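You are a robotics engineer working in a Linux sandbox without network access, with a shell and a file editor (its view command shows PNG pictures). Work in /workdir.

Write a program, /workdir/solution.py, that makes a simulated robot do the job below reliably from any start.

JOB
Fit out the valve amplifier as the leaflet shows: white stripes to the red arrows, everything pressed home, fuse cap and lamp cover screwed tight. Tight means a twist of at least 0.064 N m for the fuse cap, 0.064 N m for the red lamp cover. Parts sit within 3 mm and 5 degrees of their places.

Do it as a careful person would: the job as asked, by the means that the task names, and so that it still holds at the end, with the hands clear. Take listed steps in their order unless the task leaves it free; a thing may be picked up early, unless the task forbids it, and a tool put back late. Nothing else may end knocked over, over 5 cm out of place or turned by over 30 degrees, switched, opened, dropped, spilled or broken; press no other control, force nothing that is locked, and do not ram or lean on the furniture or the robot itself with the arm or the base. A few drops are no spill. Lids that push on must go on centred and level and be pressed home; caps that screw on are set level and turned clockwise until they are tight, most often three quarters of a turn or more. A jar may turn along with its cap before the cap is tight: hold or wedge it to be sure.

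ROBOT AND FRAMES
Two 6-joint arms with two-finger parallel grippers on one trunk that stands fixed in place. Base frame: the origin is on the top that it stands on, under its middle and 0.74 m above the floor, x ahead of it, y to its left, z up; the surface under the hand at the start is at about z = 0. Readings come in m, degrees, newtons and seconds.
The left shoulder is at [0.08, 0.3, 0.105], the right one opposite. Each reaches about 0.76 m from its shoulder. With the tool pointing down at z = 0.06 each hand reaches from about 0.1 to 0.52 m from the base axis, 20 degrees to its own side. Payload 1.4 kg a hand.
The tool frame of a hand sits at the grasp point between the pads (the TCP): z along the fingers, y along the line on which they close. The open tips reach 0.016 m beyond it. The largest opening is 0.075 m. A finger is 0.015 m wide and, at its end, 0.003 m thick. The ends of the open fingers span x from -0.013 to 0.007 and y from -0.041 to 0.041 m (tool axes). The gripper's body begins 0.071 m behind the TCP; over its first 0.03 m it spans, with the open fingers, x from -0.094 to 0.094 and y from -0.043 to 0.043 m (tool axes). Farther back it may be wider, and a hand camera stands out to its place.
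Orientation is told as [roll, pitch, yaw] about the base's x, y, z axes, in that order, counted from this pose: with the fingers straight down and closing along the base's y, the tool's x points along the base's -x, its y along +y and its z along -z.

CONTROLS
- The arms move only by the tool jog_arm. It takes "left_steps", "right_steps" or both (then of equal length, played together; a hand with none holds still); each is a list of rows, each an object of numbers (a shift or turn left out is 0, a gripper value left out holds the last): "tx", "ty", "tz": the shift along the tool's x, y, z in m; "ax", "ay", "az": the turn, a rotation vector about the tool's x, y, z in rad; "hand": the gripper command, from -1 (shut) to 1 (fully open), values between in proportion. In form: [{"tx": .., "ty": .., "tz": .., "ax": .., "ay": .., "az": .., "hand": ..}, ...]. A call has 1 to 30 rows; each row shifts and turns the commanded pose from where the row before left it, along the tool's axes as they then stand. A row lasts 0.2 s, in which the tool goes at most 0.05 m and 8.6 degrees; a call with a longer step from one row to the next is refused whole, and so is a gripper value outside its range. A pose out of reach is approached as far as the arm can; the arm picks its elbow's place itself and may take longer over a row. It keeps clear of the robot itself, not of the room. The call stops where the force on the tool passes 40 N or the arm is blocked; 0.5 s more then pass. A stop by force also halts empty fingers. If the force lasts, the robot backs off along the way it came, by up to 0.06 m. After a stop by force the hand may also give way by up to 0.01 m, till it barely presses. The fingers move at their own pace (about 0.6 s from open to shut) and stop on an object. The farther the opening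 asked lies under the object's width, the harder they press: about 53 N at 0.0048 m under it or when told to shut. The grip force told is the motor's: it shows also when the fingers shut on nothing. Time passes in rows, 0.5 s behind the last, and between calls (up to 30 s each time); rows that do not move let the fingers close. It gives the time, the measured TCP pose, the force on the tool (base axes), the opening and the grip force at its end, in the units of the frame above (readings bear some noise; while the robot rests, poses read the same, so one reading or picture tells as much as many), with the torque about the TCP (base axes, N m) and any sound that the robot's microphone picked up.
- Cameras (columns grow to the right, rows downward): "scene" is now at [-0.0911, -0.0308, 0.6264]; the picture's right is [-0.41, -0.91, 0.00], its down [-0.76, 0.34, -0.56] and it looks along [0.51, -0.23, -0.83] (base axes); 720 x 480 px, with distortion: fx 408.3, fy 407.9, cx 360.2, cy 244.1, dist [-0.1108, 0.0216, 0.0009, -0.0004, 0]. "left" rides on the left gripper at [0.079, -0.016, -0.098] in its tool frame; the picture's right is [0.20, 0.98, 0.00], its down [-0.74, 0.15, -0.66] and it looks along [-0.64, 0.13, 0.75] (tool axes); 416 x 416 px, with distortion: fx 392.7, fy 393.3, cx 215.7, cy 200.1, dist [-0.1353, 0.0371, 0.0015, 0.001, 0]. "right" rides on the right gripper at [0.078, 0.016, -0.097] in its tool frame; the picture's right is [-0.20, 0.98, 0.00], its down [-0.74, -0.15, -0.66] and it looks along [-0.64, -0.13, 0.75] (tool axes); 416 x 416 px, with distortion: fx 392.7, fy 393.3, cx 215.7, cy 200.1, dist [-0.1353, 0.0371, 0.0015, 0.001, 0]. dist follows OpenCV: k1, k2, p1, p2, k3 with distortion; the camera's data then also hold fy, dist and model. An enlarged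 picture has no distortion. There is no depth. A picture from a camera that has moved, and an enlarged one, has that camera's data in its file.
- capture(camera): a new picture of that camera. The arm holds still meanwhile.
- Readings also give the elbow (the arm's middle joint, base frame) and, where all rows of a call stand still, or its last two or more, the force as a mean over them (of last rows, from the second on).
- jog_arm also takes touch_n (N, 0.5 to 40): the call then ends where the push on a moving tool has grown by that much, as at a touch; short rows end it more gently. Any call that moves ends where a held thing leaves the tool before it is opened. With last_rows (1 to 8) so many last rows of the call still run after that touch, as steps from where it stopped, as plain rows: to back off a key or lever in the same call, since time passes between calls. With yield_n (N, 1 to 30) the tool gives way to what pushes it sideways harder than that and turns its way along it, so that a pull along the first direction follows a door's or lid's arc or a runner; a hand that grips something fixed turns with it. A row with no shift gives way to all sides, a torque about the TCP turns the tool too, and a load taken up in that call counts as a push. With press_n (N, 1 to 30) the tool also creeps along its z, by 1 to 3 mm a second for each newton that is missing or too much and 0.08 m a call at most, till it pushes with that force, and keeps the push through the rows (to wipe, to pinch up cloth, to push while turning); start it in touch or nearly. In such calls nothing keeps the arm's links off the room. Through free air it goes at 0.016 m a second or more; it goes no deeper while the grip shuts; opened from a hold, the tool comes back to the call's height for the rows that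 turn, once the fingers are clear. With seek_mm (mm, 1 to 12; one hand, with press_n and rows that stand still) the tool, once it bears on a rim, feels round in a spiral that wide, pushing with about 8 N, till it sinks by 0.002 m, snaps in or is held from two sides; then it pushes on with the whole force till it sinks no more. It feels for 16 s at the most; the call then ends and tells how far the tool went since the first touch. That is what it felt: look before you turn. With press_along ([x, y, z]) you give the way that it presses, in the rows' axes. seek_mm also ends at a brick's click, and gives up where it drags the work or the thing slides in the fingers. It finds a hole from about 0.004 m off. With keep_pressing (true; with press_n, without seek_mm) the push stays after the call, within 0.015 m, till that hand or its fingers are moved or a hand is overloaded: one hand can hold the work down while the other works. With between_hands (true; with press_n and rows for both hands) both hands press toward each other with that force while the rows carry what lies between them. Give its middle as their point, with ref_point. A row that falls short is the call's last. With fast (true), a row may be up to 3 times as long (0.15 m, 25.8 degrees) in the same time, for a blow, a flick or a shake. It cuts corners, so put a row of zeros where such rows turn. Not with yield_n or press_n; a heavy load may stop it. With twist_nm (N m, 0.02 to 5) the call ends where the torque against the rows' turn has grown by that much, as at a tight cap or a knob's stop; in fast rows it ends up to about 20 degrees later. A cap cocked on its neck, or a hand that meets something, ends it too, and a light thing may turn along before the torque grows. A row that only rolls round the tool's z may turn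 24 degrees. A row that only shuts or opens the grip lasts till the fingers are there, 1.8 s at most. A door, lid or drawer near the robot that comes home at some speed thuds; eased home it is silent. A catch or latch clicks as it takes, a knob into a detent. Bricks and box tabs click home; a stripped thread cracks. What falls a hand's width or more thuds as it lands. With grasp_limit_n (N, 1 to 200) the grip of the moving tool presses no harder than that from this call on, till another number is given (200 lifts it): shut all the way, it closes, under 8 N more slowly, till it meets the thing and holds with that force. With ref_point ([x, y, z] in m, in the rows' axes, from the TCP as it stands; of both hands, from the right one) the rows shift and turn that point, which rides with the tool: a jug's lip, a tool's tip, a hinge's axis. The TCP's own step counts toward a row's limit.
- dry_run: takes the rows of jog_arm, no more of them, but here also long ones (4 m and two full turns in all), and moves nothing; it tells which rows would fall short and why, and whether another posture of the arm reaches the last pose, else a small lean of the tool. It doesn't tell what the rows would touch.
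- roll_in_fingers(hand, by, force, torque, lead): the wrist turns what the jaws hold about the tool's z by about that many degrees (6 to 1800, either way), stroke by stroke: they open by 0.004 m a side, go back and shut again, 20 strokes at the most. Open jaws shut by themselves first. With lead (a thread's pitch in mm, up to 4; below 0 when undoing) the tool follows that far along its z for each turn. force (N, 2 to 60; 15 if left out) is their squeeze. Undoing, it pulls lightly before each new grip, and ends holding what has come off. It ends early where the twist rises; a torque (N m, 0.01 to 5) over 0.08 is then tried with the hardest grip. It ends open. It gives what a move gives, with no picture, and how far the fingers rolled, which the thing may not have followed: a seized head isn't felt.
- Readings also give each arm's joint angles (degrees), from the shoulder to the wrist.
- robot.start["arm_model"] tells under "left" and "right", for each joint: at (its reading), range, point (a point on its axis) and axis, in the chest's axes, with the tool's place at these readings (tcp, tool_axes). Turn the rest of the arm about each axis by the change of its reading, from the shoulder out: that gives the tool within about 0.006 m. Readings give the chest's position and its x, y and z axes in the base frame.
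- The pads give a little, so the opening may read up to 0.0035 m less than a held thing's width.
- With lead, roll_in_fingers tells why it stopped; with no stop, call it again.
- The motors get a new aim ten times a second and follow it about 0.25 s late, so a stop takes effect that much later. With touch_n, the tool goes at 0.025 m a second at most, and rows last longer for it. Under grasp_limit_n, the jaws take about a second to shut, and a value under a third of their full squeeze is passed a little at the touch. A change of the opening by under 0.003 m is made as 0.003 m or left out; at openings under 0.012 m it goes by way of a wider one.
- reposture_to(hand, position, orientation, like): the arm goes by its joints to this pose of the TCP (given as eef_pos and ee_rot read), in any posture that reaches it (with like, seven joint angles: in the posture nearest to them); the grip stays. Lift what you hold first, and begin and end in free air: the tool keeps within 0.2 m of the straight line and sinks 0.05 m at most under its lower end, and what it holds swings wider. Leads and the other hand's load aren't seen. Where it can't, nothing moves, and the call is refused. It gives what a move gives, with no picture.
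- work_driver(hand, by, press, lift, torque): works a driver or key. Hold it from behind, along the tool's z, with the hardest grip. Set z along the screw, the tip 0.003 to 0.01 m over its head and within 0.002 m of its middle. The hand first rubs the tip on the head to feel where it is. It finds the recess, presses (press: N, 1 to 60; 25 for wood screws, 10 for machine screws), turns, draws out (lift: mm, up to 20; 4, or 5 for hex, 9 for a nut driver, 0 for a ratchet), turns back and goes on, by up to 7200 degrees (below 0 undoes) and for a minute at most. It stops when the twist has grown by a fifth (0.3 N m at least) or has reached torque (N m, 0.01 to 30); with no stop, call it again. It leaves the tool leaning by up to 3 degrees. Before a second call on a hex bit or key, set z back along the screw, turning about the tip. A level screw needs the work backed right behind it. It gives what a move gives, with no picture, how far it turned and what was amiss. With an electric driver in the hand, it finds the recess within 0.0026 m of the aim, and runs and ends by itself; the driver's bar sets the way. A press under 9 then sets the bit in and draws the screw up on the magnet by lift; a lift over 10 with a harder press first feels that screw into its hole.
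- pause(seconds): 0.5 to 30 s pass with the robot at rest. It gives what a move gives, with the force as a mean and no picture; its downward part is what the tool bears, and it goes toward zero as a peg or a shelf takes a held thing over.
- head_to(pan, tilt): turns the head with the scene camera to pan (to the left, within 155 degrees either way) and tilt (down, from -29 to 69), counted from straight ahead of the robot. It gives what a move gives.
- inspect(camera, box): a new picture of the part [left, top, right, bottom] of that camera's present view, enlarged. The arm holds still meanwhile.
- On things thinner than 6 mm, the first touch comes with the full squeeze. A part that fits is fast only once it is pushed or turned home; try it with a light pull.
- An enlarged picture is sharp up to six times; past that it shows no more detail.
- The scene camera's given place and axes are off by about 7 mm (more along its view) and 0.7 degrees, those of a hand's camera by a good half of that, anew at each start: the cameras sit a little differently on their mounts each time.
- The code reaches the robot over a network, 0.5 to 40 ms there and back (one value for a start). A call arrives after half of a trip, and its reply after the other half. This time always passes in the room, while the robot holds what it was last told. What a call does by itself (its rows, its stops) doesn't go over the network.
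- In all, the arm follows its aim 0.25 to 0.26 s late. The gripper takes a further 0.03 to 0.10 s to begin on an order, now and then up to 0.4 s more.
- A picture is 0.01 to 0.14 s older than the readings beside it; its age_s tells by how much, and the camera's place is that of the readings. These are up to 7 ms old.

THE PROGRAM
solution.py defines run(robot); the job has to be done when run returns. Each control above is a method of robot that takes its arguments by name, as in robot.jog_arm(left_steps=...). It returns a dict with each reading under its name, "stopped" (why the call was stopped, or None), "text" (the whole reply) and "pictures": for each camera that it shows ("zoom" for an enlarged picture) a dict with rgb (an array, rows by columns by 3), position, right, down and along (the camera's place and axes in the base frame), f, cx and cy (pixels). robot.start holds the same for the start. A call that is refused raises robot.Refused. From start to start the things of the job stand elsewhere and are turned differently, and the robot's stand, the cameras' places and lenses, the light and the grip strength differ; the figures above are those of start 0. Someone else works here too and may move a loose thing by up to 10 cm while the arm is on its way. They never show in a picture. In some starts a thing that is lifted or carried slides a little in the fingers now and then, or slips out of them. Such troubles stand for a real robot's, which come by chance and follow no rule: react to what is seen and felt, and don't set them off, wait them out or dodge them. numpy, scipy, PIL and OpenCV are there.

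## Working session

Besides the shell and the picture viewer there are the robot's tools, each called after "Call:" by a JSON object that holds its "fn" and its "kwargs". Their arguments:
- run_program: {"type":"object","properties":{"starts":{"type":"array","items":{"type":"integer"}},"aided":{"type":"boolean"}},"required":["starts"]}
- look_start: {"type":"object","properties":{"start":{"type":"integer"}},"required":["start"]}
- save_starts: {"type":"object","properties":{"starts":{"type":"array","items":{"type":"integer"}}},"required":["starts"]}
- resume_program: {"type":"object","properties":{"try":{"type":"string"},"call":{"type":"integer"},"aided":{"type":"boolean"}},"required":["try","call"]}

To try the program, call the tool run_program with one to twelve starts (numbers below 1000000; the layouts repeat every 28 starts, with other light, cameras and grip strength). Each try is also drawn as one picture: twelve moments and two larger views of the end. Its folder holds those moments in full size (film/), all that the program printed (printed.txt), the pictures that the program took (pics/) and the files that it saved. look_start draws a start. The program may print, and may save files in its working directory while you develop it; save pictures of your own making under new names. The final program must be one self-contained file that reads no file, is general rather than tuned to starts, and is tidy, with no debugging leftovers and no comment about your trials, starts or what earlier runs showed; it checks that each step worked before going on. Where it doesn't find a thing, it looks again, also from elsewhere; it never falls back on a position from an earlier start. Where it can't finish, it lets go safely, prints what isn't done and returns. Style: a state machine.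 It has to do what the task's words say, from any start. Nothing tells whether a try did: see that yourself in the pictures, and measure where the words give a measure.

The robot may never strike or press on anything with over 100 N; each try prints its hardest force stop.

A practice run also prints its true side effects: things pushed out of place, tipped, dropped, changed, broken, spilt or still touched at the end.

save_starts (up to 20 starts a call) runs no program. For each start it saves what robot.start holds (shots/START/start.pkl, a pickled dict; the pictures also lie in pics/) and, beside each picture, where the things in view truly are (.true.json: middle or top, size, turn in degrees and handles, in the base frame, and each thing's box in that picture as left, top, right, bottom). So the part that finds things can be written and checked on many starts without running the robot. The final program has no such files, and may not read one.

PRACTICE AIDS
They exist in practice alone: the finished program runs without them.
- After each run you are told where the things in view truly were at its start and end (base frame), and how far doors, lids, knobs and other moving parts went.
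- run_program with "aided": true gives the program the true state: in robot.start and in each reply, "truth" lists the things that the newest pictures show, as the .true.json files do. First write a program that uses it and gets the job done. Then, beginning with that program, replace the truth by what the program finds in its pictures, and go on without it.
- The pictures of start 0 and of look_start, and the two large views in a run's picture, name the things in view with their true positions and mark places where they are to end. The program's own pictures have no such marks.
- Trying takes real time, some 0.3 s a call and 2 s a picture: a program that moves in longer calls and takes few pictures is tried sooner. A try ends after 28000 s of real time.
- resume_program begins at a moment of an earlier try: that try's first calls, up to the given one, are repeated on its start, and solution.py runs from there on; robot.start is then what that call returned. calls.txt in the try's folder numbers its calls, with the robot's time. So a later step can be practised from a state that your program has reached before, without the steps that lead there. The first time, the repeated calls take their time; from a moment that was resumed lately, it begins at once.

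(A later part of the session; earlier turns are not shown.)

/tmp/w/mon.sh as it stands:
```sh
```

```bash
cd /workdir; pkill -f mon.sh; ls; wc -l src/*; cat src/90_job.py
```

```text
bak
build.sh
dev
mont.py
pics
runs
shots
solution.py
src
start0
   208 src/10_geometry.py
   369 src/20_calibration.py
   247 src/30_rig.py
   249 src/40_space.py
   380 src/50_parts.py
   411 src/60_vision.py
   232 src/65_edges.py
   377 src/70_plan.py
   361 src/80_eyes.py
   333 src/85_hands.py
   348 src/90_job.py
  3515 total


# ----------------------------------------------------------------------------
# The job
# ----------------------------------------------------------------------------

MOST_SETBACKS, MOST_SETBACKS_OF_SEAT, MOST_LEGS = 60, 16, 110
MOST_STRIPE_ERROR = 4 * DEG


class State(enum.Enum):
    """Each state is worked by the job's method of that name, which returns the next state."""

    PREPARE = "prepare"
    CHECK_CHASSIS = "check_chassis"
    SURVEY = "survey"
    SEARCH = "search"
    CHOOSE = "choose"
    APPROACH = "approach"
    GRASP = "grasp"
    CARRY = "carry"
    SET_DOWN = "set_down"
    INSERT = "insert"
    CONFIRM = "confirm"
    LOOK_AGAIN = "look_again"
    PRESS = "press"
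    SCREW = "screw"
    RECOVER = "recover"
    FINISH = "finish"
    DONE = "done"


class Job:
    def __init__(self, robot):
        self.rig, self.seats = Rig(robot), leaflet_seats()
        self.bench = self.arms = self.eyes = self.hands = None
        self.seat = self.part = self.plan = self.pick = self.place = self.frame = self.goal = None
        self.may_seat = self.calibrated = False
        self.failed_in = self.trouble = self.lost = None
        self.setbacks = self.setbacks_when_checked = self.legs = self.rack_tries = self.seat_tries = 0

    def run(self):
        state = State.PREPARE
        while state is not State.DONE:
            try:
                state = getattr(self, state.value)()
            except Trouble as trouble:
                print(f"{state.value}: {trouble}")
                self.setbacks, self.trouble = self.setbacks + 1, trouble
                if state is not State.RECOVER:
                    self.failed_in = state
                state = State.RECOVER if self.setbacks < MOST_SETBACKS else State.FINISH

    def future_solids(self, seats):
        return [solid for seat in seats if not seat.done for solid in Part(seat.kind, seat.frame(self.bench.chassis)).solids()]

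    def plan_for(self, part, seat):
        return Plan(self.rig.calibration, self.bench, part, [seat], self.future_solids(self.seats))

    # Getting to know the bench

    def prepare(self):
        rig = self.rig
        place = find_chassis(rig.lenses["scene"])
        for y in (0.0, -0.3, 0.3):
            place = place or find_chassis(rig.turn_head(np.array([0.35, y, 0.0])))
        if place is None:
            print("The chassis is nowhere to be seen.")
            return State.FINISH
        rig.calibration.place_chassis(*place)
        self.bench = Bench(rig.calibration.chassis)
        self.arms = Arms(rig, self.bench)
        self.eyes = Eyes(rig, self.bench, self.arms)
        self.hands = Hands(rig, self.bench, self.arms, self.eyes)
        self.arms.park_both()
        self.eyes.calibrate()
        self.calibrated = True
        return State.SURVEY

    def check_chassis(self):
        self.setbacks_when_checked = self.setbacks
        self.arms.park_both()
        self.eyes.check_chassis()
        return State.CHOOSE

    def survey(self):
        self.check_chassis()
        self.eyes.survey()
        return State.SEARCH

    def search(self):
        """Looks for missing parts. One that was lost at its seat and shows nowhere may be cocked there, and will be felt for."""
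        if any(self.bench.missing(seat.kind) for seat in self.seats if not seat.done) and self.eyes.search():
            return State.SEARCH
        lost = self.lost
        if lost and self.bench.missing(lost.kind) and not self.bench.part_in(lost.seat):
            self.bench.parts.append(lost)
            lost.seat.redone, self.lost = True, None
        return State.CHOOSE

    # Choosing what to do next

    def choose(self):
        open_seats = [seat for seat in self.seats if not seat.done]
        due = [seat for seat in open_seats if seat.step == open_seats[0].step and seat.setbacks < MOST_SETBACKS_OF_SEAT]
        if not due or self.legs > MOST_LEGS:
            return State.FINISH
        if self.setbacks >= self.setbacks_when_checked + 2:
            return State.CHECK_CHASSIS
        self.seat = min(due, key=lambda seat: (self.bench.part_in(seat) is None, seat.setbacks // 2))
        self.part = self.bench.part_in(self.seat)
        if self.part and self.part.fitted:
            return State.PRESS if self.seat.snaps else State.SCREW
        for part in self.bench.loose():
            if part.sure and not part.safe and self.gets_shut_in(part) and self.move_aside(part):
                return State.APPROACH
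        parts = [self.part] if self.part else [part for part in self.bench.loose(self.seat.kind) if not part.seat]
        choices = []
        for part in parts:
            plan = self.plan_for(part, self.seat)
            pick = plan.pick(True, self.rig)
            if pick and pick.cost < HOPELESS:
                choices.append((pick.cost + part.setbacks + 5 * (not part.sure), plan, pick))
        sure = [part for part in parts if part.sure]
        if not sure and not choices or all(part.suspect for part in sure) and self.seat.setbacks % 4 == 2:
            self.seat.setbacks += 3
            return State.SURVEY
        if choices:
            _, self.plan, self.pick = min(choices, key=lambda choice: choice[0])
            self.part, self.may_seat = self.plan.part, True
            return State.APPROACH
        for thing in (self.seat, *parts):
            thing.setbacks += 1
        near = [(min(np.linalg.norm(other.middle - part.middle) for part in parts), other) for other in self.bench.loose()]
        for distance, other in sorted(near, key=lambda entry: entry[0]):
            if 0 < distance < 0.12 and self.move_aside(other):
                return State.APPROACH
        return State.CHOOSE

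    def gets_shut_in(self, part):
        """Whether the parts that are fitted before this one would leave no good hold on it; it is asked only once."""
        own = [seat for seat in self.seats if seat.kind is part.kind and not seat.done]
        part.safe = True
        if not own:
            return False
        before = self.future_solids([seat for seat in self.seats if seat.step <= own[0].step and own != [seat]])
        if gaps(before, part.middle[None] + 0.05 * UP, 0.09, floor=False) > 0.05:
            return False
        ways = Reaches(self.rig.calibration, self.bench.obstacles([part]) + before, part, [rest_of(part)[0]], grasps_of(part.kind), 0.3)
        return ways.cost.min(initial=np.inf) > 1.1

    def move_aside(self, part):
        """Plans to bring a part to a good rest before its turn; returns whether that can be done."""
        self.plan = self.plan_for(part, min((seat for seat in self.seats if seat.kind is part.kind), key=lambda seat: seat.done))
        self.part, self.may_seat = part, False
        self.pick = self.plan.pick(False, self.rig)
        return self.pick is not None and self.pick.cost < HOPELESS

    # One leg of a part's way

    def approach(self):
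        """Looks at the part from just short of the hold, until the best hold is the one that the hand is at."""
        rig, arms, part = self.rig, self.arms, self.part
        self.legs += 1
        for looks in range(1, 8):
            self.goal = self.pick.side, joints_for(self.pick.side, self.pick.tool)
            hovers = part.examined and (part.oriented or part.kind is not SHIELD)
            if not hovers:
                self.eyes.examine(part)
                part.setbacks += part.kind is SHIELD and not part.oriented
            else:
                hover = shifted(self.pick.tool, self.pick.way)
                arms.travel(self.pick.side, joints_for(self.pick.side, hover), self.pick.opening)
                self.eyes.check(part)
            self.pick = self.plan.pick(self.may_seat, rig, max(looks - 1, 1))
            if self.pick is None:
                raise Trouble(f"there is no hold on the {part.kind.name}")
            step = step_between(rig.tool(arms.side), shifted(self.pick.tool, self.pick.way))
            if hovers and self.pick.side == arms.side and np.linalg.norm(step[:3]) < 0.02 and np.linalg.norm(step[3:]) < 20 * DEG:
                return State.GRASP
        raise Trouble(f"no hold on the {part.kind.name} stays good")

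    def grasp(self):
        self.hands.take(self.part, self.pick)
        self.hands.lift(self.part.depth)
        self.eyes.look_in_hand()
        self.rack_tries, self.seat_tries = 2, (2 * self.part.stripe_seen if self.part.kind.stripe else 3) * self.may_seat
        return State.CARRY

    def carry(self):
        arms = self.arms
        puts = self.plan.puts(arms.side, self.pick.opening, arms.grip, self.seat_tries > 0, self.rack_tries > 0)
        for self.place, self.frame in itertools.islice(puts, 12):
            self.goal = arms.side, joints_for(arms.side, self.frame @ inverse(arms.grip))
            for tool in self.hands.lookouts(self.place, self.frame):
                if arms.can_reach(joints_for(arms.side, tool)):
                    if isinstance(self.place, Hole):
                        self.eyes.look_at_rack(self.goal[1])
                        self.hands.make_sure_of_hold()
                    arms.travel(arms.side, joints_for(arms.side, tool))
                    return State.SET_DOWN if isinstance(self.place, Rest) else State.INSERT
        self.hands.put_back(self.pick)
        raise Trouble(f"there is no place for the {self.part.kind.name} as it was held")

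    def set_down(self):
        self.hands.put_down(self.place, self.frame)
        return State.CHOOSE

    def insert(self):
        self.hands.insert(self.seat, self.frame)
        return State.CONFIRM

    # Making a part fast in its seat

    def confirm(self):
        """Sees whether the part sits as it should. One that is still to be pressed home will also be felt for."""
        self.goal, seen = None, self.eyes.find_seated(self.part)
        return self.accept(seen) if seen or self.seat.snaps or self.seat.redone else State.LOOK_AGAIN

    def look_again(self):
        self.eyes.view(self.part)
        seen = self.eyes.find_seated(self.part)
        if seen is None and not self.seat.redone:
            raise Mistaken(f"the {self.part.kind.name} does not show in its seat")
        return self.accept(seen)

    def accept(self, seen):
        """Leaves the part in its seat, unless it shows cocked or with its stripe off the arrow."""
        part, seat = self.part, self.seat
        if seen and seen.is_tipped and self.rig.latches() < 1 and seat.setbacks < MOST_SETBACKS_OF_SEAT / 2:
            part.frame, part.fitted = seen.frame, False
            raise Trouble(f"the {part.kind.name} sits cocked")
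        if seen and seen.stripe_seen and not seat.redone:
            if abs(heading((inverse(seat.frame(self.bench.chassis)) @ seen.frame)[:3, 0])) > MOST_STRIPE_ERROR:
                part.frame, part.fitted, seat.redone = along_axis(UP, part.frame[:3, 3], seen.frame[:3, 0]), False, True
                raise Trouble(f"the stripe of the {part.kind.name} is off the arrow")
        part.fitted, seat.done = True, self.rig.latches() > 0 if seat.snaps else part.kind not in SCREWED
        return State.CHOOSE

    def hover_at(self, pick):
        """Brings the hand to just short of a hold on the seated part; returns how far that shows from where it was expected."""
        part = self.part
        if pick is None:
            raise Trouble(f"there is no room to make the {part.kind.name} fast")
        part.shunned.append((pick.side, joints_for(pick.side, pick.tool)))
        self.arms.travel(pick.side, joints_for(pick.side, shifted(pick.tool, pick.way)), pick.opening)
        seen = self.eyes.find_seated(part)
        shift = (seen.middle - part.middle) * (1, 1, 0) if seen and not seen.is_tipped else 0 * UP
        pick.tool = shifted(pick.tool, shift)
        return shift

    def press(self):
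        pick = pressing_hold(self.rig.calibration, self.bench, self.part)
        self.hover_at(pick)
        self.hands.press_on_top(self.part, pick)
        if self.rig.latches() < 1:
            self.part.fitted = False
            raise Trouble(f"the {self.part.kind.name} does not snap home")
        return State.CONFIRM

    def screw(self):
        pick, arc = turning_hold(self.rig.calibration, self.bench, self.part)
        shift = self.hover_at(pick)
        if not self.hands.screw_tight(self.part, pick, shifted(arc, shift)):
            self.part.fitted = False
            raise Trouble(f"the {self.part.kind.name} does not get tight")
        self.seat.done = True
        return State.CHOOSE

    # When something has not worked

    def recover(self):
        hands, part = self.hands, self.part
        for side in SIDES:
            self.rig.relax(side)
        if not self.calibrated:
            return State.PREPARE if self.setbacks < 3 else State.FINISH
        if self.failed_in in (State.CHECK_CHASSIS, State.SURVEY, State.SEARCH, State.CHOOSE):
            return State.CHOOSE
        if self.goal:
            part.shunned.append(self.goal)
        part.setbacks += 1
        self.seat.setbacks += self.may_seat or part.seat is self.seat
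        self.goal = None
        if hands.holds() and self.failed_in is not State.GRASP:
            return self.carry_on()
        if hands.holds():
            if isinstance(self.trouble, Mistaken):
                part.handled = part.oriented = False
            hands.put_back(self.pick)
            part.examined = False
            return State.SEARCH
        state = self.account_for(part)
        if self.failed_in not in (State.APPROACH, State.CONFIRM, State.LOOK_AGAIN):
            self.rig.set_fingers(self.arms.side, max(hands.opening, self.rig.width(self.arms.side)))
            hands.back_off(part)
        return state

    def account_for(self, part):
        """Settles what has become of the part, which is not in the hand after a setback; returns the next state."""
        seat, slipped = self.seat, self.arms.held is not None
        stuck, missed = isinstance(self.trouble, Stuck), isinstance(self.trouble, Mistaken) and part.seat is seat
        if slipped:
            self.arms.follow()
            self.arms.held = None
        home = shifted(seat.frame(self.bench.chassis), -seat.drop * UP)
        at_seat = part.kind is seat.kind and np.linalg.norm((part.frame - home)[:2, 3]) < 0.01
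        state = State.SEARCH
        if stuck and at_seat and self.failed_in is State.GRASP:
            part.fitted, seat.done = True, part.kind not in SCREWED
        elif at_seat and (slipped or stuck or missed and part.fitted):
            part.seat, part.frame, part.fitted, state = seat, home, False, State.LOOK_AGAIN
        elif (slipped or missed) and part in self.bench.parts:
            self.eyes.give_up(part)
            self.lost = part if self.failed_in is State.LOOK_AGAIN else self.lost
        part.examined = part.seat is not None
        return state

    def carry_on(self):
        """Takes the held part off the place where it has failed, to try there anew or somewhere else."""
        failed_in, self.failed_in = self.failed_in, State.CARRY
        if failed_in in (State.SET_DOWN, State.INSERT):
            self.rack_tries -= failed_in is State.SET_DOWN
            self.seat_tries -= failed_in is State.INSERT
            self.hands.lift(max(self.frame[2, 3] + self.place.lift - self.hands.foot()[2], 0.002))
            if failed_in is State.INSERT and self.part.kind is SHIELD and self.rig.popped():
                self.rig.heard, self.seat_tries, self.seat.play = "", 0, 0.7 * self.seat.play
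                next(seat for seat in self.seats if seat.place == self.seat.place).done = False
        return State.CARRY

    def finish(self):
        try:
            if self.hands and self.hands.holds():
                self.seat_tries = self.rack_tries = 0
                self.carry()
                self.set_down()
            if self.arms:
                self.arms.park_both()
        except Trouble as trouble:
            print(f"finish: {trouble}")
        for seat in self.seats:
            if not seat.done:
                print(f"Not done: step {seat.step}, a {seat.kind.name}.")
        return State.DONE


def run(robot):
    Job(robot).run()
```

```bash
cd /workdir; cat src/80_eyes.py
```

```text
# ----------------------------------------------------------------------------
# Moving the arms about, and looking
# ----------------------------------------------------------------------------

class Arms:
    """Moves one arm at a time among all that is known, with the other one parked."""

    def __init__(self, rig, bench):
        self.rig, self.bench = rig, bench
        self.side, self.held, self.grip = "right", None, None
        self.unexplored = [box(bench.site, (-0.2, -0.6, -0.1), (0.5, 0.6, 0.11))]

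    def router(self, side, opening):
        on_tool, other = hand_spheres(side, opening), other_side(side)
        if self.held and side == self.side:
            spheres = self.held.spheres()
            on_tool = np.vstack([on_tool, np.column_stack([apply(self.grip, spheres[:, :3]), spheres[:, 3]])])
        return Router(side, self.bench.obstacles([self.held]) + self.unexplored + idle_arm(other, self.rig.joints(other)), on_tool)

    def move(self, side, goal, opening=None, tries=3):
        router = self.router(side, min(self.rig.width(side), opening or FULL_OPENING))
        rows = router.rows(router.route(self.rig.joints(side), goal))
        self.rig.calibration.local[side] = 0.0
        try:
            self.rig.jog(side, rows, opening, fast=True)
        except Astray:
            if tries == 1:
                raise
            self.move(side, goal, opening, tries - 1)

    def park(self, side):
        if sweep(self.rig.joints(side), PARK) > 1:
            self.move(side, PARK)

    def park_both(self):
        for side in (self.side, other_side(self.side)):
            self.park(side)

    def can_reach(self, goal):
        try:
            self.router(self.side, self.rig.width(self.side)).route(self.rig.joints(self.side), goal)
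        except Trouble:
            return False
        return True

    def travel(self, side, goal, opening=None):
        self.park(other_side(side))
        self.side = side
        self.move(side, goal, opening)

    def follow(self):
        """Brings the held part's pose up to date; returns the tool's."""
        tool = self.rig.tool(self.side)
        self.held.frame = tool @ self.grip
        return tool

    def views(self, side, point, distances):
        """Postures in which the hand's camera looks at a point from clear air, and its poses there."""
        swing, slope, roll, distance = (grid.ravel() for grid in np.meshgrid(
            heading(circle(18)), np.array([5, 20, 35, 48]) * DEG, heading(circle(18)), distances))
        turns = axis_turn(2, swing) @ axis_turn(1, slope) @ axis_turn(2, roll) @ TOOL_DOWN
        cameras = pose(turns, point + distance[:, None] * (0.12 * turns[..., 1] - turns[..., 2]))
        joints = joints_for(side, cameras @ inverse(self.rig.calibration.mount(side)))
        good = np.flatnonzero(joint_margin(joints) > 6 * DEG)
        router = self.router(side, self.rig.width(side)) if self.held else empty_hand(side, FULL_OPENING, self.bench.obstacles() + self.unexplored)
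        good = good[router.gaps(joints[good]) > 0.025]
        return joints[good], cameras[good]


class Eyes:
    """Keeps the bench and the calibration up to date from pictures."""

    def __init__(self, rig, bench, arms):
        self.rig, self.bench, self.arms = rig, bench, arms
        self.gains = {camera: np.ones(3) for camera in rig.lenses}
        self.unseen = np.zeros((0, 3))

    def screens(self, camera, without=(), fixtures=None):
        rig, solids = self.rig, list(self.bench.fixtures() if fixtures is None else fixtures)
        solids += [solid for part in self.bench.parts if part.sure and part not in without for solid in part.solids()]
        solids += [solid for side in SIDES for solid in arm_solids(side, rig.joints(side))[:1 if side == camera else None]]
        fingers = [corners for side in SIDES for corners in finger_corners(rig.tool(side), rig.width(side))]
        return Screens([solid.corners() for solid in solids] + fingers)

    def sight(self, picture, without=(), fixtures=None):
        screens = self.screens(picture.camera, without, fixtures)
        gains = white_balance(picture, self.bench.site, screens)
        if gains is not None:
            self.gains[picture.camera] = gains
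        return Sight(picture, self.gains[picture.camera], screens)

    def register(self, picture, reach):
        """Takes in the marks of the chassis that a picture shows; returns how many."""
        return self.rig.calibration.take_in(picture, self.screens(picture.camera), reach)

    # Calibrating

    def look_at_chassis(self):
        self.rig.turn_head(self.bench.chassis[:3, 3])
        return self.rig.look_closely("scene", apply(self.bench.chassis, [(x, y, DECK_Z) for x in (-0.09, 0.09) for y in (-0.17, 0.17)]))

    def check_chassis(self):
        """Sees whether the chassis has been pushed."""
        if self.rig.calibration.seek_chassis(self.look_at_chassis(), self.screens("scene")):
            self.bench.push_chassis(self.rig.calibration.chassis)

    def calibrate(self):
        rig, bench = self.rig, self.bench
        if not self.register(self.look_at_chassis(), 0.025):
            raise Trouble("the chassis does not show clearly")
        for side in SIDES:
            bench.move_chassis(rig.calibration.chassis)
            self.calibrate_arm(side)
        rig.calibration.fix_chassis()
        bench.move_chassis(rig.calibration.chassis)

    def calibrate_arm(self, side):
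        """Looks at the chassis in postures that differ as much as they can."""
        rig, used, pictures, good = self.rig, [], [], 0
        for y in (0.1, -0.1, 0.05, -0.05, 0.0, 0.1, -0.1, 0.05, -0.05):
            joints, cameras = self.arms.views(side, apply(self.bench.chassis, (0, y + 0.03 * SIDES[side], DECK_Z)), (0.22, 0.28, 0.36))
            if len(joints) and good < 5:
                novelty = np.min([np.minimum(abs(joints - before)[:, 3:], 50 * DEG).sum(1) for before in used], 0) if used else 0
                best = np.argmin(8 * cameras[:, 2, 3] + 4 * cameras[:, 2, 2] + sweep(joints, rig.joints(side)) / 10 - novelty / (30 * DEG))
                used.append(joints[best])
                self.arms.travel(side, joints[best], FULL_OPENING)
                pictures.append(rig.look(side))
                good += self.register(pictures[-1], 0.025) > 0
        self.arms.park(side)
        rig.calibration.take_in_fingertips(pictures + [rig.look(side)], rig.width(side))
        if good < 2:
            raise Trouble(f"the {side} hand's camera does not find the chassis")

    # Finding parts

    def survey(self):
        """Goes over the whole mat with the head's camera."""
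        rig, bench, wide, tiles = self.rig, self.bench, [], []
        for y in (-0.39, -0.165, 0.51, 0.285, 0.06):
            wide.append(rig.turn_head(apply(bench.site, (0, y, 0))))
            for x in (-0.23, 0, 0.24):
                tile = rig.look_closely("scene", apply(bench.site, [(x + u, y + v, 0.02) for u in (-0.12, 0.12) for v in (-0.113, 0.113)]), 0.05)
                if tile:
                    self.register(tile, 0.012)
                    tiles.append(tile)
        rig.calibration.head_moved()
        for picture in wide + tiles:
            rig.calibration.locate(picture)
        sights = [self.sight(picture, fixtures=bench.fixtures()[:-4]) for picture in wide + tiles]
        bench.rack = fit_outline(sights, bench.rack, board_outline(RACK_HALF, RACK_TOP), "wood")
        bench.tray = fit_outline(sights, bench.tray, board_outline(TRAY_HALF, TRAY_TOP), "wood")
        bench.leaflet = fit_outline(sights, bench.leaflet, leaflet_outline, "pale")
        sights, screens = sights[len(wide):], self.screens("scene")
        for sight in sights:
            sight.screens = screens
        self.find_rack(max(sights, key=lambda sight: len(rack_holes(sight, bench.rack)[0])), 0.02)
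        self.arms.unexplored, self.unseen = [], bench.ground_cells()
        self.take_stock(sights)

    def take_stock(self, sights):
        """Adds the missing parts that show to the bench, in the place of doubtful ones, and strikes off the ground that was seen."""
        bench = self.bench
        bench.parts = [part for part in bench.parts if part.sure or not any(sight.sees(part.middle) for sight in sights)]
        fuse = find_fuse(sights, bench) if bench.missing(FUSE) else None
        bench.parts += [fuse] if fuse else []
        kinds = KINDS
        while kinds:
            found = [part for part in find_parts(sights, bench, list(filter(bench.missing, kinds)))
                     if not any(overlap(part, other) or overlap(other, part) for other in bench.parts)]
            bench.parts += found
            kinds = [kind for kind in KINDS if any(part.kind is kind and part.sure for part in found)]
        ranked = sorted((part for part in bench.parts if not part.suspect), key=lambda part: -part.quality - part.handled)
        spare = [part for kind in KINDS for part in [part for part in ranked if part.kind is kind][kind.count:]]
        bench.parts = [part for part in bench.parts if part not in spare]
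        for sight in sights:
            pixels = sight.picture.project(self.unseen)
            bare = (sight.share(pixels, COLOURS.index("ground")) > 0.6) | (sight.picture.camera != "scene")
            self.unseen = self.unseen[~(bare & sight.picture.holds(pixels, 25) & sight.sees(self.unseen))]

    def review(self, picture, chosen=None):
        """Measures the loose parts that a hand's picture shows whole, gives up those that are gone, and takes in new ones."""
        sight = self.sight(picture)
        for part in self.bench.loose():
            sight.screens = self.screens(picture.camera, [part])
            whole = sight.sees(part.corners() + 0.002 * UP).mean() > 0.8 and picture.scale_at(part.middle) < 0.0009
            if part is chosen or whole and not part.examined and not part.in_rack:
                met = refit(sight, self.bench, part)
                part.quality = max(met, part.quality)
                if met < DOUBTFUL * part.kind.least:
                    self.give_up(part)
        if chosen in self.bench.parts:
            self.bench.parts = [part for part in self.bench.parts if part is chosen or part.handled or not overlap(chosen, part)]
        sight.screens = self.screens(picture.camera)
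        self.take_stock([sight])

    def give_up(self, part):
        """Strikes a part off the bench and marks the ground round it to be searched."""
        self.bench.parts.remove(part)
        self.bench.has_lost |= part.handled and beside(self.bench.deck, DECK_HALF, part.middle) < 0.03
        cells = self.bench.ground_cells()
        far = np.linalg.norm((self.unseen - part.middle)[:, :2], axis=1) >= 0.13
        self.unseen = np.vstack([self.unseen[far], cells[np.linalg.norm((cells - part.middle)[:, :2], axis=1) < 0.13]])

    def search(self):
        """Looks with a hand's camera at the likeliest ground not yet seen; returns whether there was any."""
        rig, bench = self.rig, self.bench
        sure = [solid for part in bench.parts if part.sure for solid in part.solids()]
        while len(self.unseen):
            weights = bench.chance_of_parts(self.unseen) * (gaps(sure, self.unseen[:, None], 0.006, floor=False) > 0)
            for part in bench.parts:
                weights += (not part.sure) * 5 * (np.linalg.norm(self.unseen - part.middle, axis=1) < 0.025)
            apart = np.linalg.norm(self.unseen[:, None] - self.unseen, axis=-1)
            centre = np.argmax((apart < 0.07) @ weights)
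            if weights[apart[centre] < 0.07].sum() < 2:
                break
            target, near, choices = self.unseen[centre], apart[centre] < 0.16, []
            screens = Screens([solid.corners() for solid in bench.fixtures() + sure])
            for side in SIDES:
                joints, cameras = self.arms.views(side, target, (0.24, 0.32))
                effort = sweep(joints, rig.joints(side)) / 60 + 0.1 * (side != self.arms.side)
                for index in np.argsort(effort + cameras[:, 2, 2])[:120:2]:
                    pixels = rig.lenses[side].project(self.unseen[near], cameras[index])
                    shows = rig.lenses[side].holds(pixels, 30) & (pixels[:, 1] < 280) & ~screens.hide(cameras[index, :3, 3], self.unseen[near])
                    choices.append((weights[near] @ shows * np.exp(-effort[index]), side, joints[index]))
            gain, side, joints = max(choices, key=lambda choice: choice[0], default=(0, None, None))
            if gain > 1:
                self.arms.travel(side, joints, FULL_OPENING)
                picture = rig.look(side)
                self.register(picture, 0.008)
                self.review(picture)
                self.unseen = self.unseen[np.linalg.norm(self.unseen - target, axis=1) > 0.02]
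                return True
            self.unseen = self.unseen[apart[centre] > 0.04]
        return False

    # Looking at the rack

    def find_rack(self, sight, doubt):
        """Measures the rack, which may be off by so much; returns whether enough of its holes show."""
        holes, pixels = rack_holes(sight, self.bench.rack)
        rack = self.rig.calibration.take_in_rack(sight.picture, self.bench.rack, holes, pixels, doubt) if len(holes) > 1 else None
        if rack is not None:
            self.bench.move_rack(rack)
        return rack is not None

    def look_at_rack(self, posture):
        """Measures the rack from above, past the held part, with the arm near to the posture in which it is to work there."""
        rig, arms, side = self.rig, self.arms, self.arms.side
        holes = apply(self.bench.rack, np.insert(RACK_HOLES, 2, RACK_TOP + 0.002, axis=1))
        joints, cameras = arms.views(side, holes.mean(0), (0.24, 0.3))
        mount = rig.calibration.mount(side)
        points = apply(mount @ inverse(cameras), (holes[:, None] + 0.014 * circle(4)).reshape(-1, 3))
        hand = Screens(finger_corners(pose(), rig.width(side)) + [Part(arms.held.kind, arms.grip).corners()])
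        lens, screens = rig.lenses[side], Screens([solid.corners() for solid in self.bench.obstacles([arms.held])])
        shows = lens.holds(lens.project(points, mount), 4) & ~hand.hide(mount[:3, 3], points)
        shows = shows.reshape(len(joints), -1, 4).all(-1)
        costs = abs(joints - posture) @ (3, 1, 1, 1, 2, 1) / (30 * DEG)
        near = np.argsort(costs - shows.sum(1))[:30]
        counts = [np.sum(shows[index] & ~screens.hide(cameras[index, :3, 3], holes)) for index in near]
        for index in near[np.argsort(costs[near] - 5 * np.sqrt(counts))][:9:4]:
            if arms.can_reach(joints[index]):
                arms.travel(side, joints[index])
                arms.follow()
                if self.find_rack(self.sight(self.look_with_hand()), 0.008):
                    return

    # Looking at one part

    def look_with_hand(self):
        picture = self.rig.look(self.arms.side)
        self.register(picture, 0.008)
        return picture

    def look_at(self, part):
        """A sight of a part through the hand's camera, enlarged if the part is small."""
        sight = self.sight(self.look_with_hand(), [part])
        picture = self.rig.look_closely(self.arms.side, part.corners(), 0.018) if part.kind.length < 0.05 else None
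        return self.sight(picture, [part]) if picture else sight

    def view(self, part):
        """Brings a hand's camera to a clear view of a part's side, and of its end if that tells which way round it is."""
        rig, choices = self.rig, []
        screens, slant = Screens([solid.corners() for solid in self.bench.obstacles([part])]), 0.6 if part.kind is SHIELD else 0.0
        for side, distances in itertools.product(SIDES, ((0.2, 0.26), (0.33, 0.4))):
            joints, cameras = self.arms.views(side, part.middle, distances)
            facing = unit(cameras[:, :3, 3] - part.middle) @ part.frame[:3, 2]
            costs = sweep(joints, rig.joints(side)) / 15 + (side != self.arms.side) + 4 * np.maximum(abs(abs(facing) - slant), 0.3 - slant / 3)
            for index in np.argsort(costs)[:40]:
                upper_arm = Screens([idle_arm(side, joints[index])[0].corners()])
                hidden = np.any([some.hide(cameras[index, :3, 3], part.corners() + 0.002 * UP) for some in (screens, upper_arm)], 0).mean()
                choices.append((costs[index] + 10 * hidden + 15 * distances[0], side, joints[index]))
        if choices:
            _, side, joints = sorted(choices, key=lambda choice: choice[0])[min(7 * part.setbacks, len(choices) - 1)]
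            self.arms.travel(side, joints, FULL_OPENING)

    def examine(self, part):
        self.view(part)
        self.review(self.look_with_hand(), part)
        if part not in self.bench.parts:
            raise Trouble(f"no {part.kind.name} shows where it was expected")
        part.examined = True

    def check(self, part):
        """Measures a part once more from just short of the hold on it."""
        bench, sight = self.bench, self.look_at(part)
        if part.in_rack:
            self.find_rack(sight, 0.005)
        met = refit(sight, bench, part, 0.002)
        if met < DOUBTFUL * part.kind.least and not part.seat and sight.sees(part.corners() + 0.002 * UP).mean() > 0.45:
            part.examined = False
            raise Trouble(f"the {part.kind.name} does not show from above the hold")
        foot, axis = bench.rested(part)
        if met > part.kind.least and not part.seat:
            part.frame = self.rig.calibration.take_in_level(sight.picture, part.middle, foot[2] + axis[2] * part.kind.length / 2) @ part.frame

    def look_in_hand(self, target=None, level=None):
        """Measures how the part sits between the fingers, with its foot on the level if that is known.

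        Returns the sight, which also takes in the target.
        """
        arms, rig, part = self.arms, self.rig, self.arms.held
        arms.follow()
        picture = self.look_with_hand()
        tool = arms.follow()
        if part.kind.length < 0.05:
            picture = rig.look_closely(arms.side, np.vstack([part.corners()] + ([] if target is None else [target])), 0.008) or picture
        sight = self.sight(picture, [part])
        if fit_held(sight, part, tool) < 0.5 * part.kind.least:
            raise Mistaken(f"what the fingers hold does not look like the {part.kind.name}")
        if level is not None:
            ray = part.frame[:3, 3] - sight.eye
            part.frame = shifted(part.frame, ray * np.clip((level - part.frame[2, 3]) / ray[2], -0.015, 0.015))
        if part.kind.stripe:
            find_stripe(sight, part)
        arms.grip = inverse(tool) @ part.frame
        sight.screens = self.screens(arms.side, fixtures=[])
        return sight

    def find_holder(self, sight, kind, place):
        """Where the foot of a holder on the deck shows."""
        moves = 0.0018 * np.eye(6)[:2]
        frame, met = fit_edges(sight, kind, pose(place=place), place, moves)
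        if met < kind.least:
            wider, better = fit_near(sight, kind, pose(place=place), place, moves, np.vstack([1.5 * circle(6), 3 * circle(12)])[:, :2])
            frame, met = (wider, better) if better > max(met + 0.15, kind.least + 0.05) else (frame, met)
        return frame[:3, 3] if met > DOUBTFUL * kind.least else place

    def find_seated(self, part):
        """A part in its seat as the hand's camera shows it from close by, or None where no such part shows."""
        sight = self.look_at(part)
        moves, starts = np.diag([0.001, 0.001, 0.0015, 1.5 * DEG, 1.5 * DEG, 0]), np.vstack([2 * circle(4), -1.5 * UP, 2.5 * UP])
        frame, met = fit_near(sight, part.kind, part.frame, part.frame[:3, 3], moves, starts @ np.eye(3, 6))
        if part.kind.length < 0.05 and met < part.kind.least:
            tipped, better = fit_tipped(sight, part.kind, part.frame)
            frame, met = (tipped, better) if better > max(met + 0.15, part.kind.least) else (frame, met)
        seen = Part(part.kind, frame)
        if part.kind.stripe:
            find_stripe(sight, seen)
        return seen if met > 0.85 * part.kind.least else None
```

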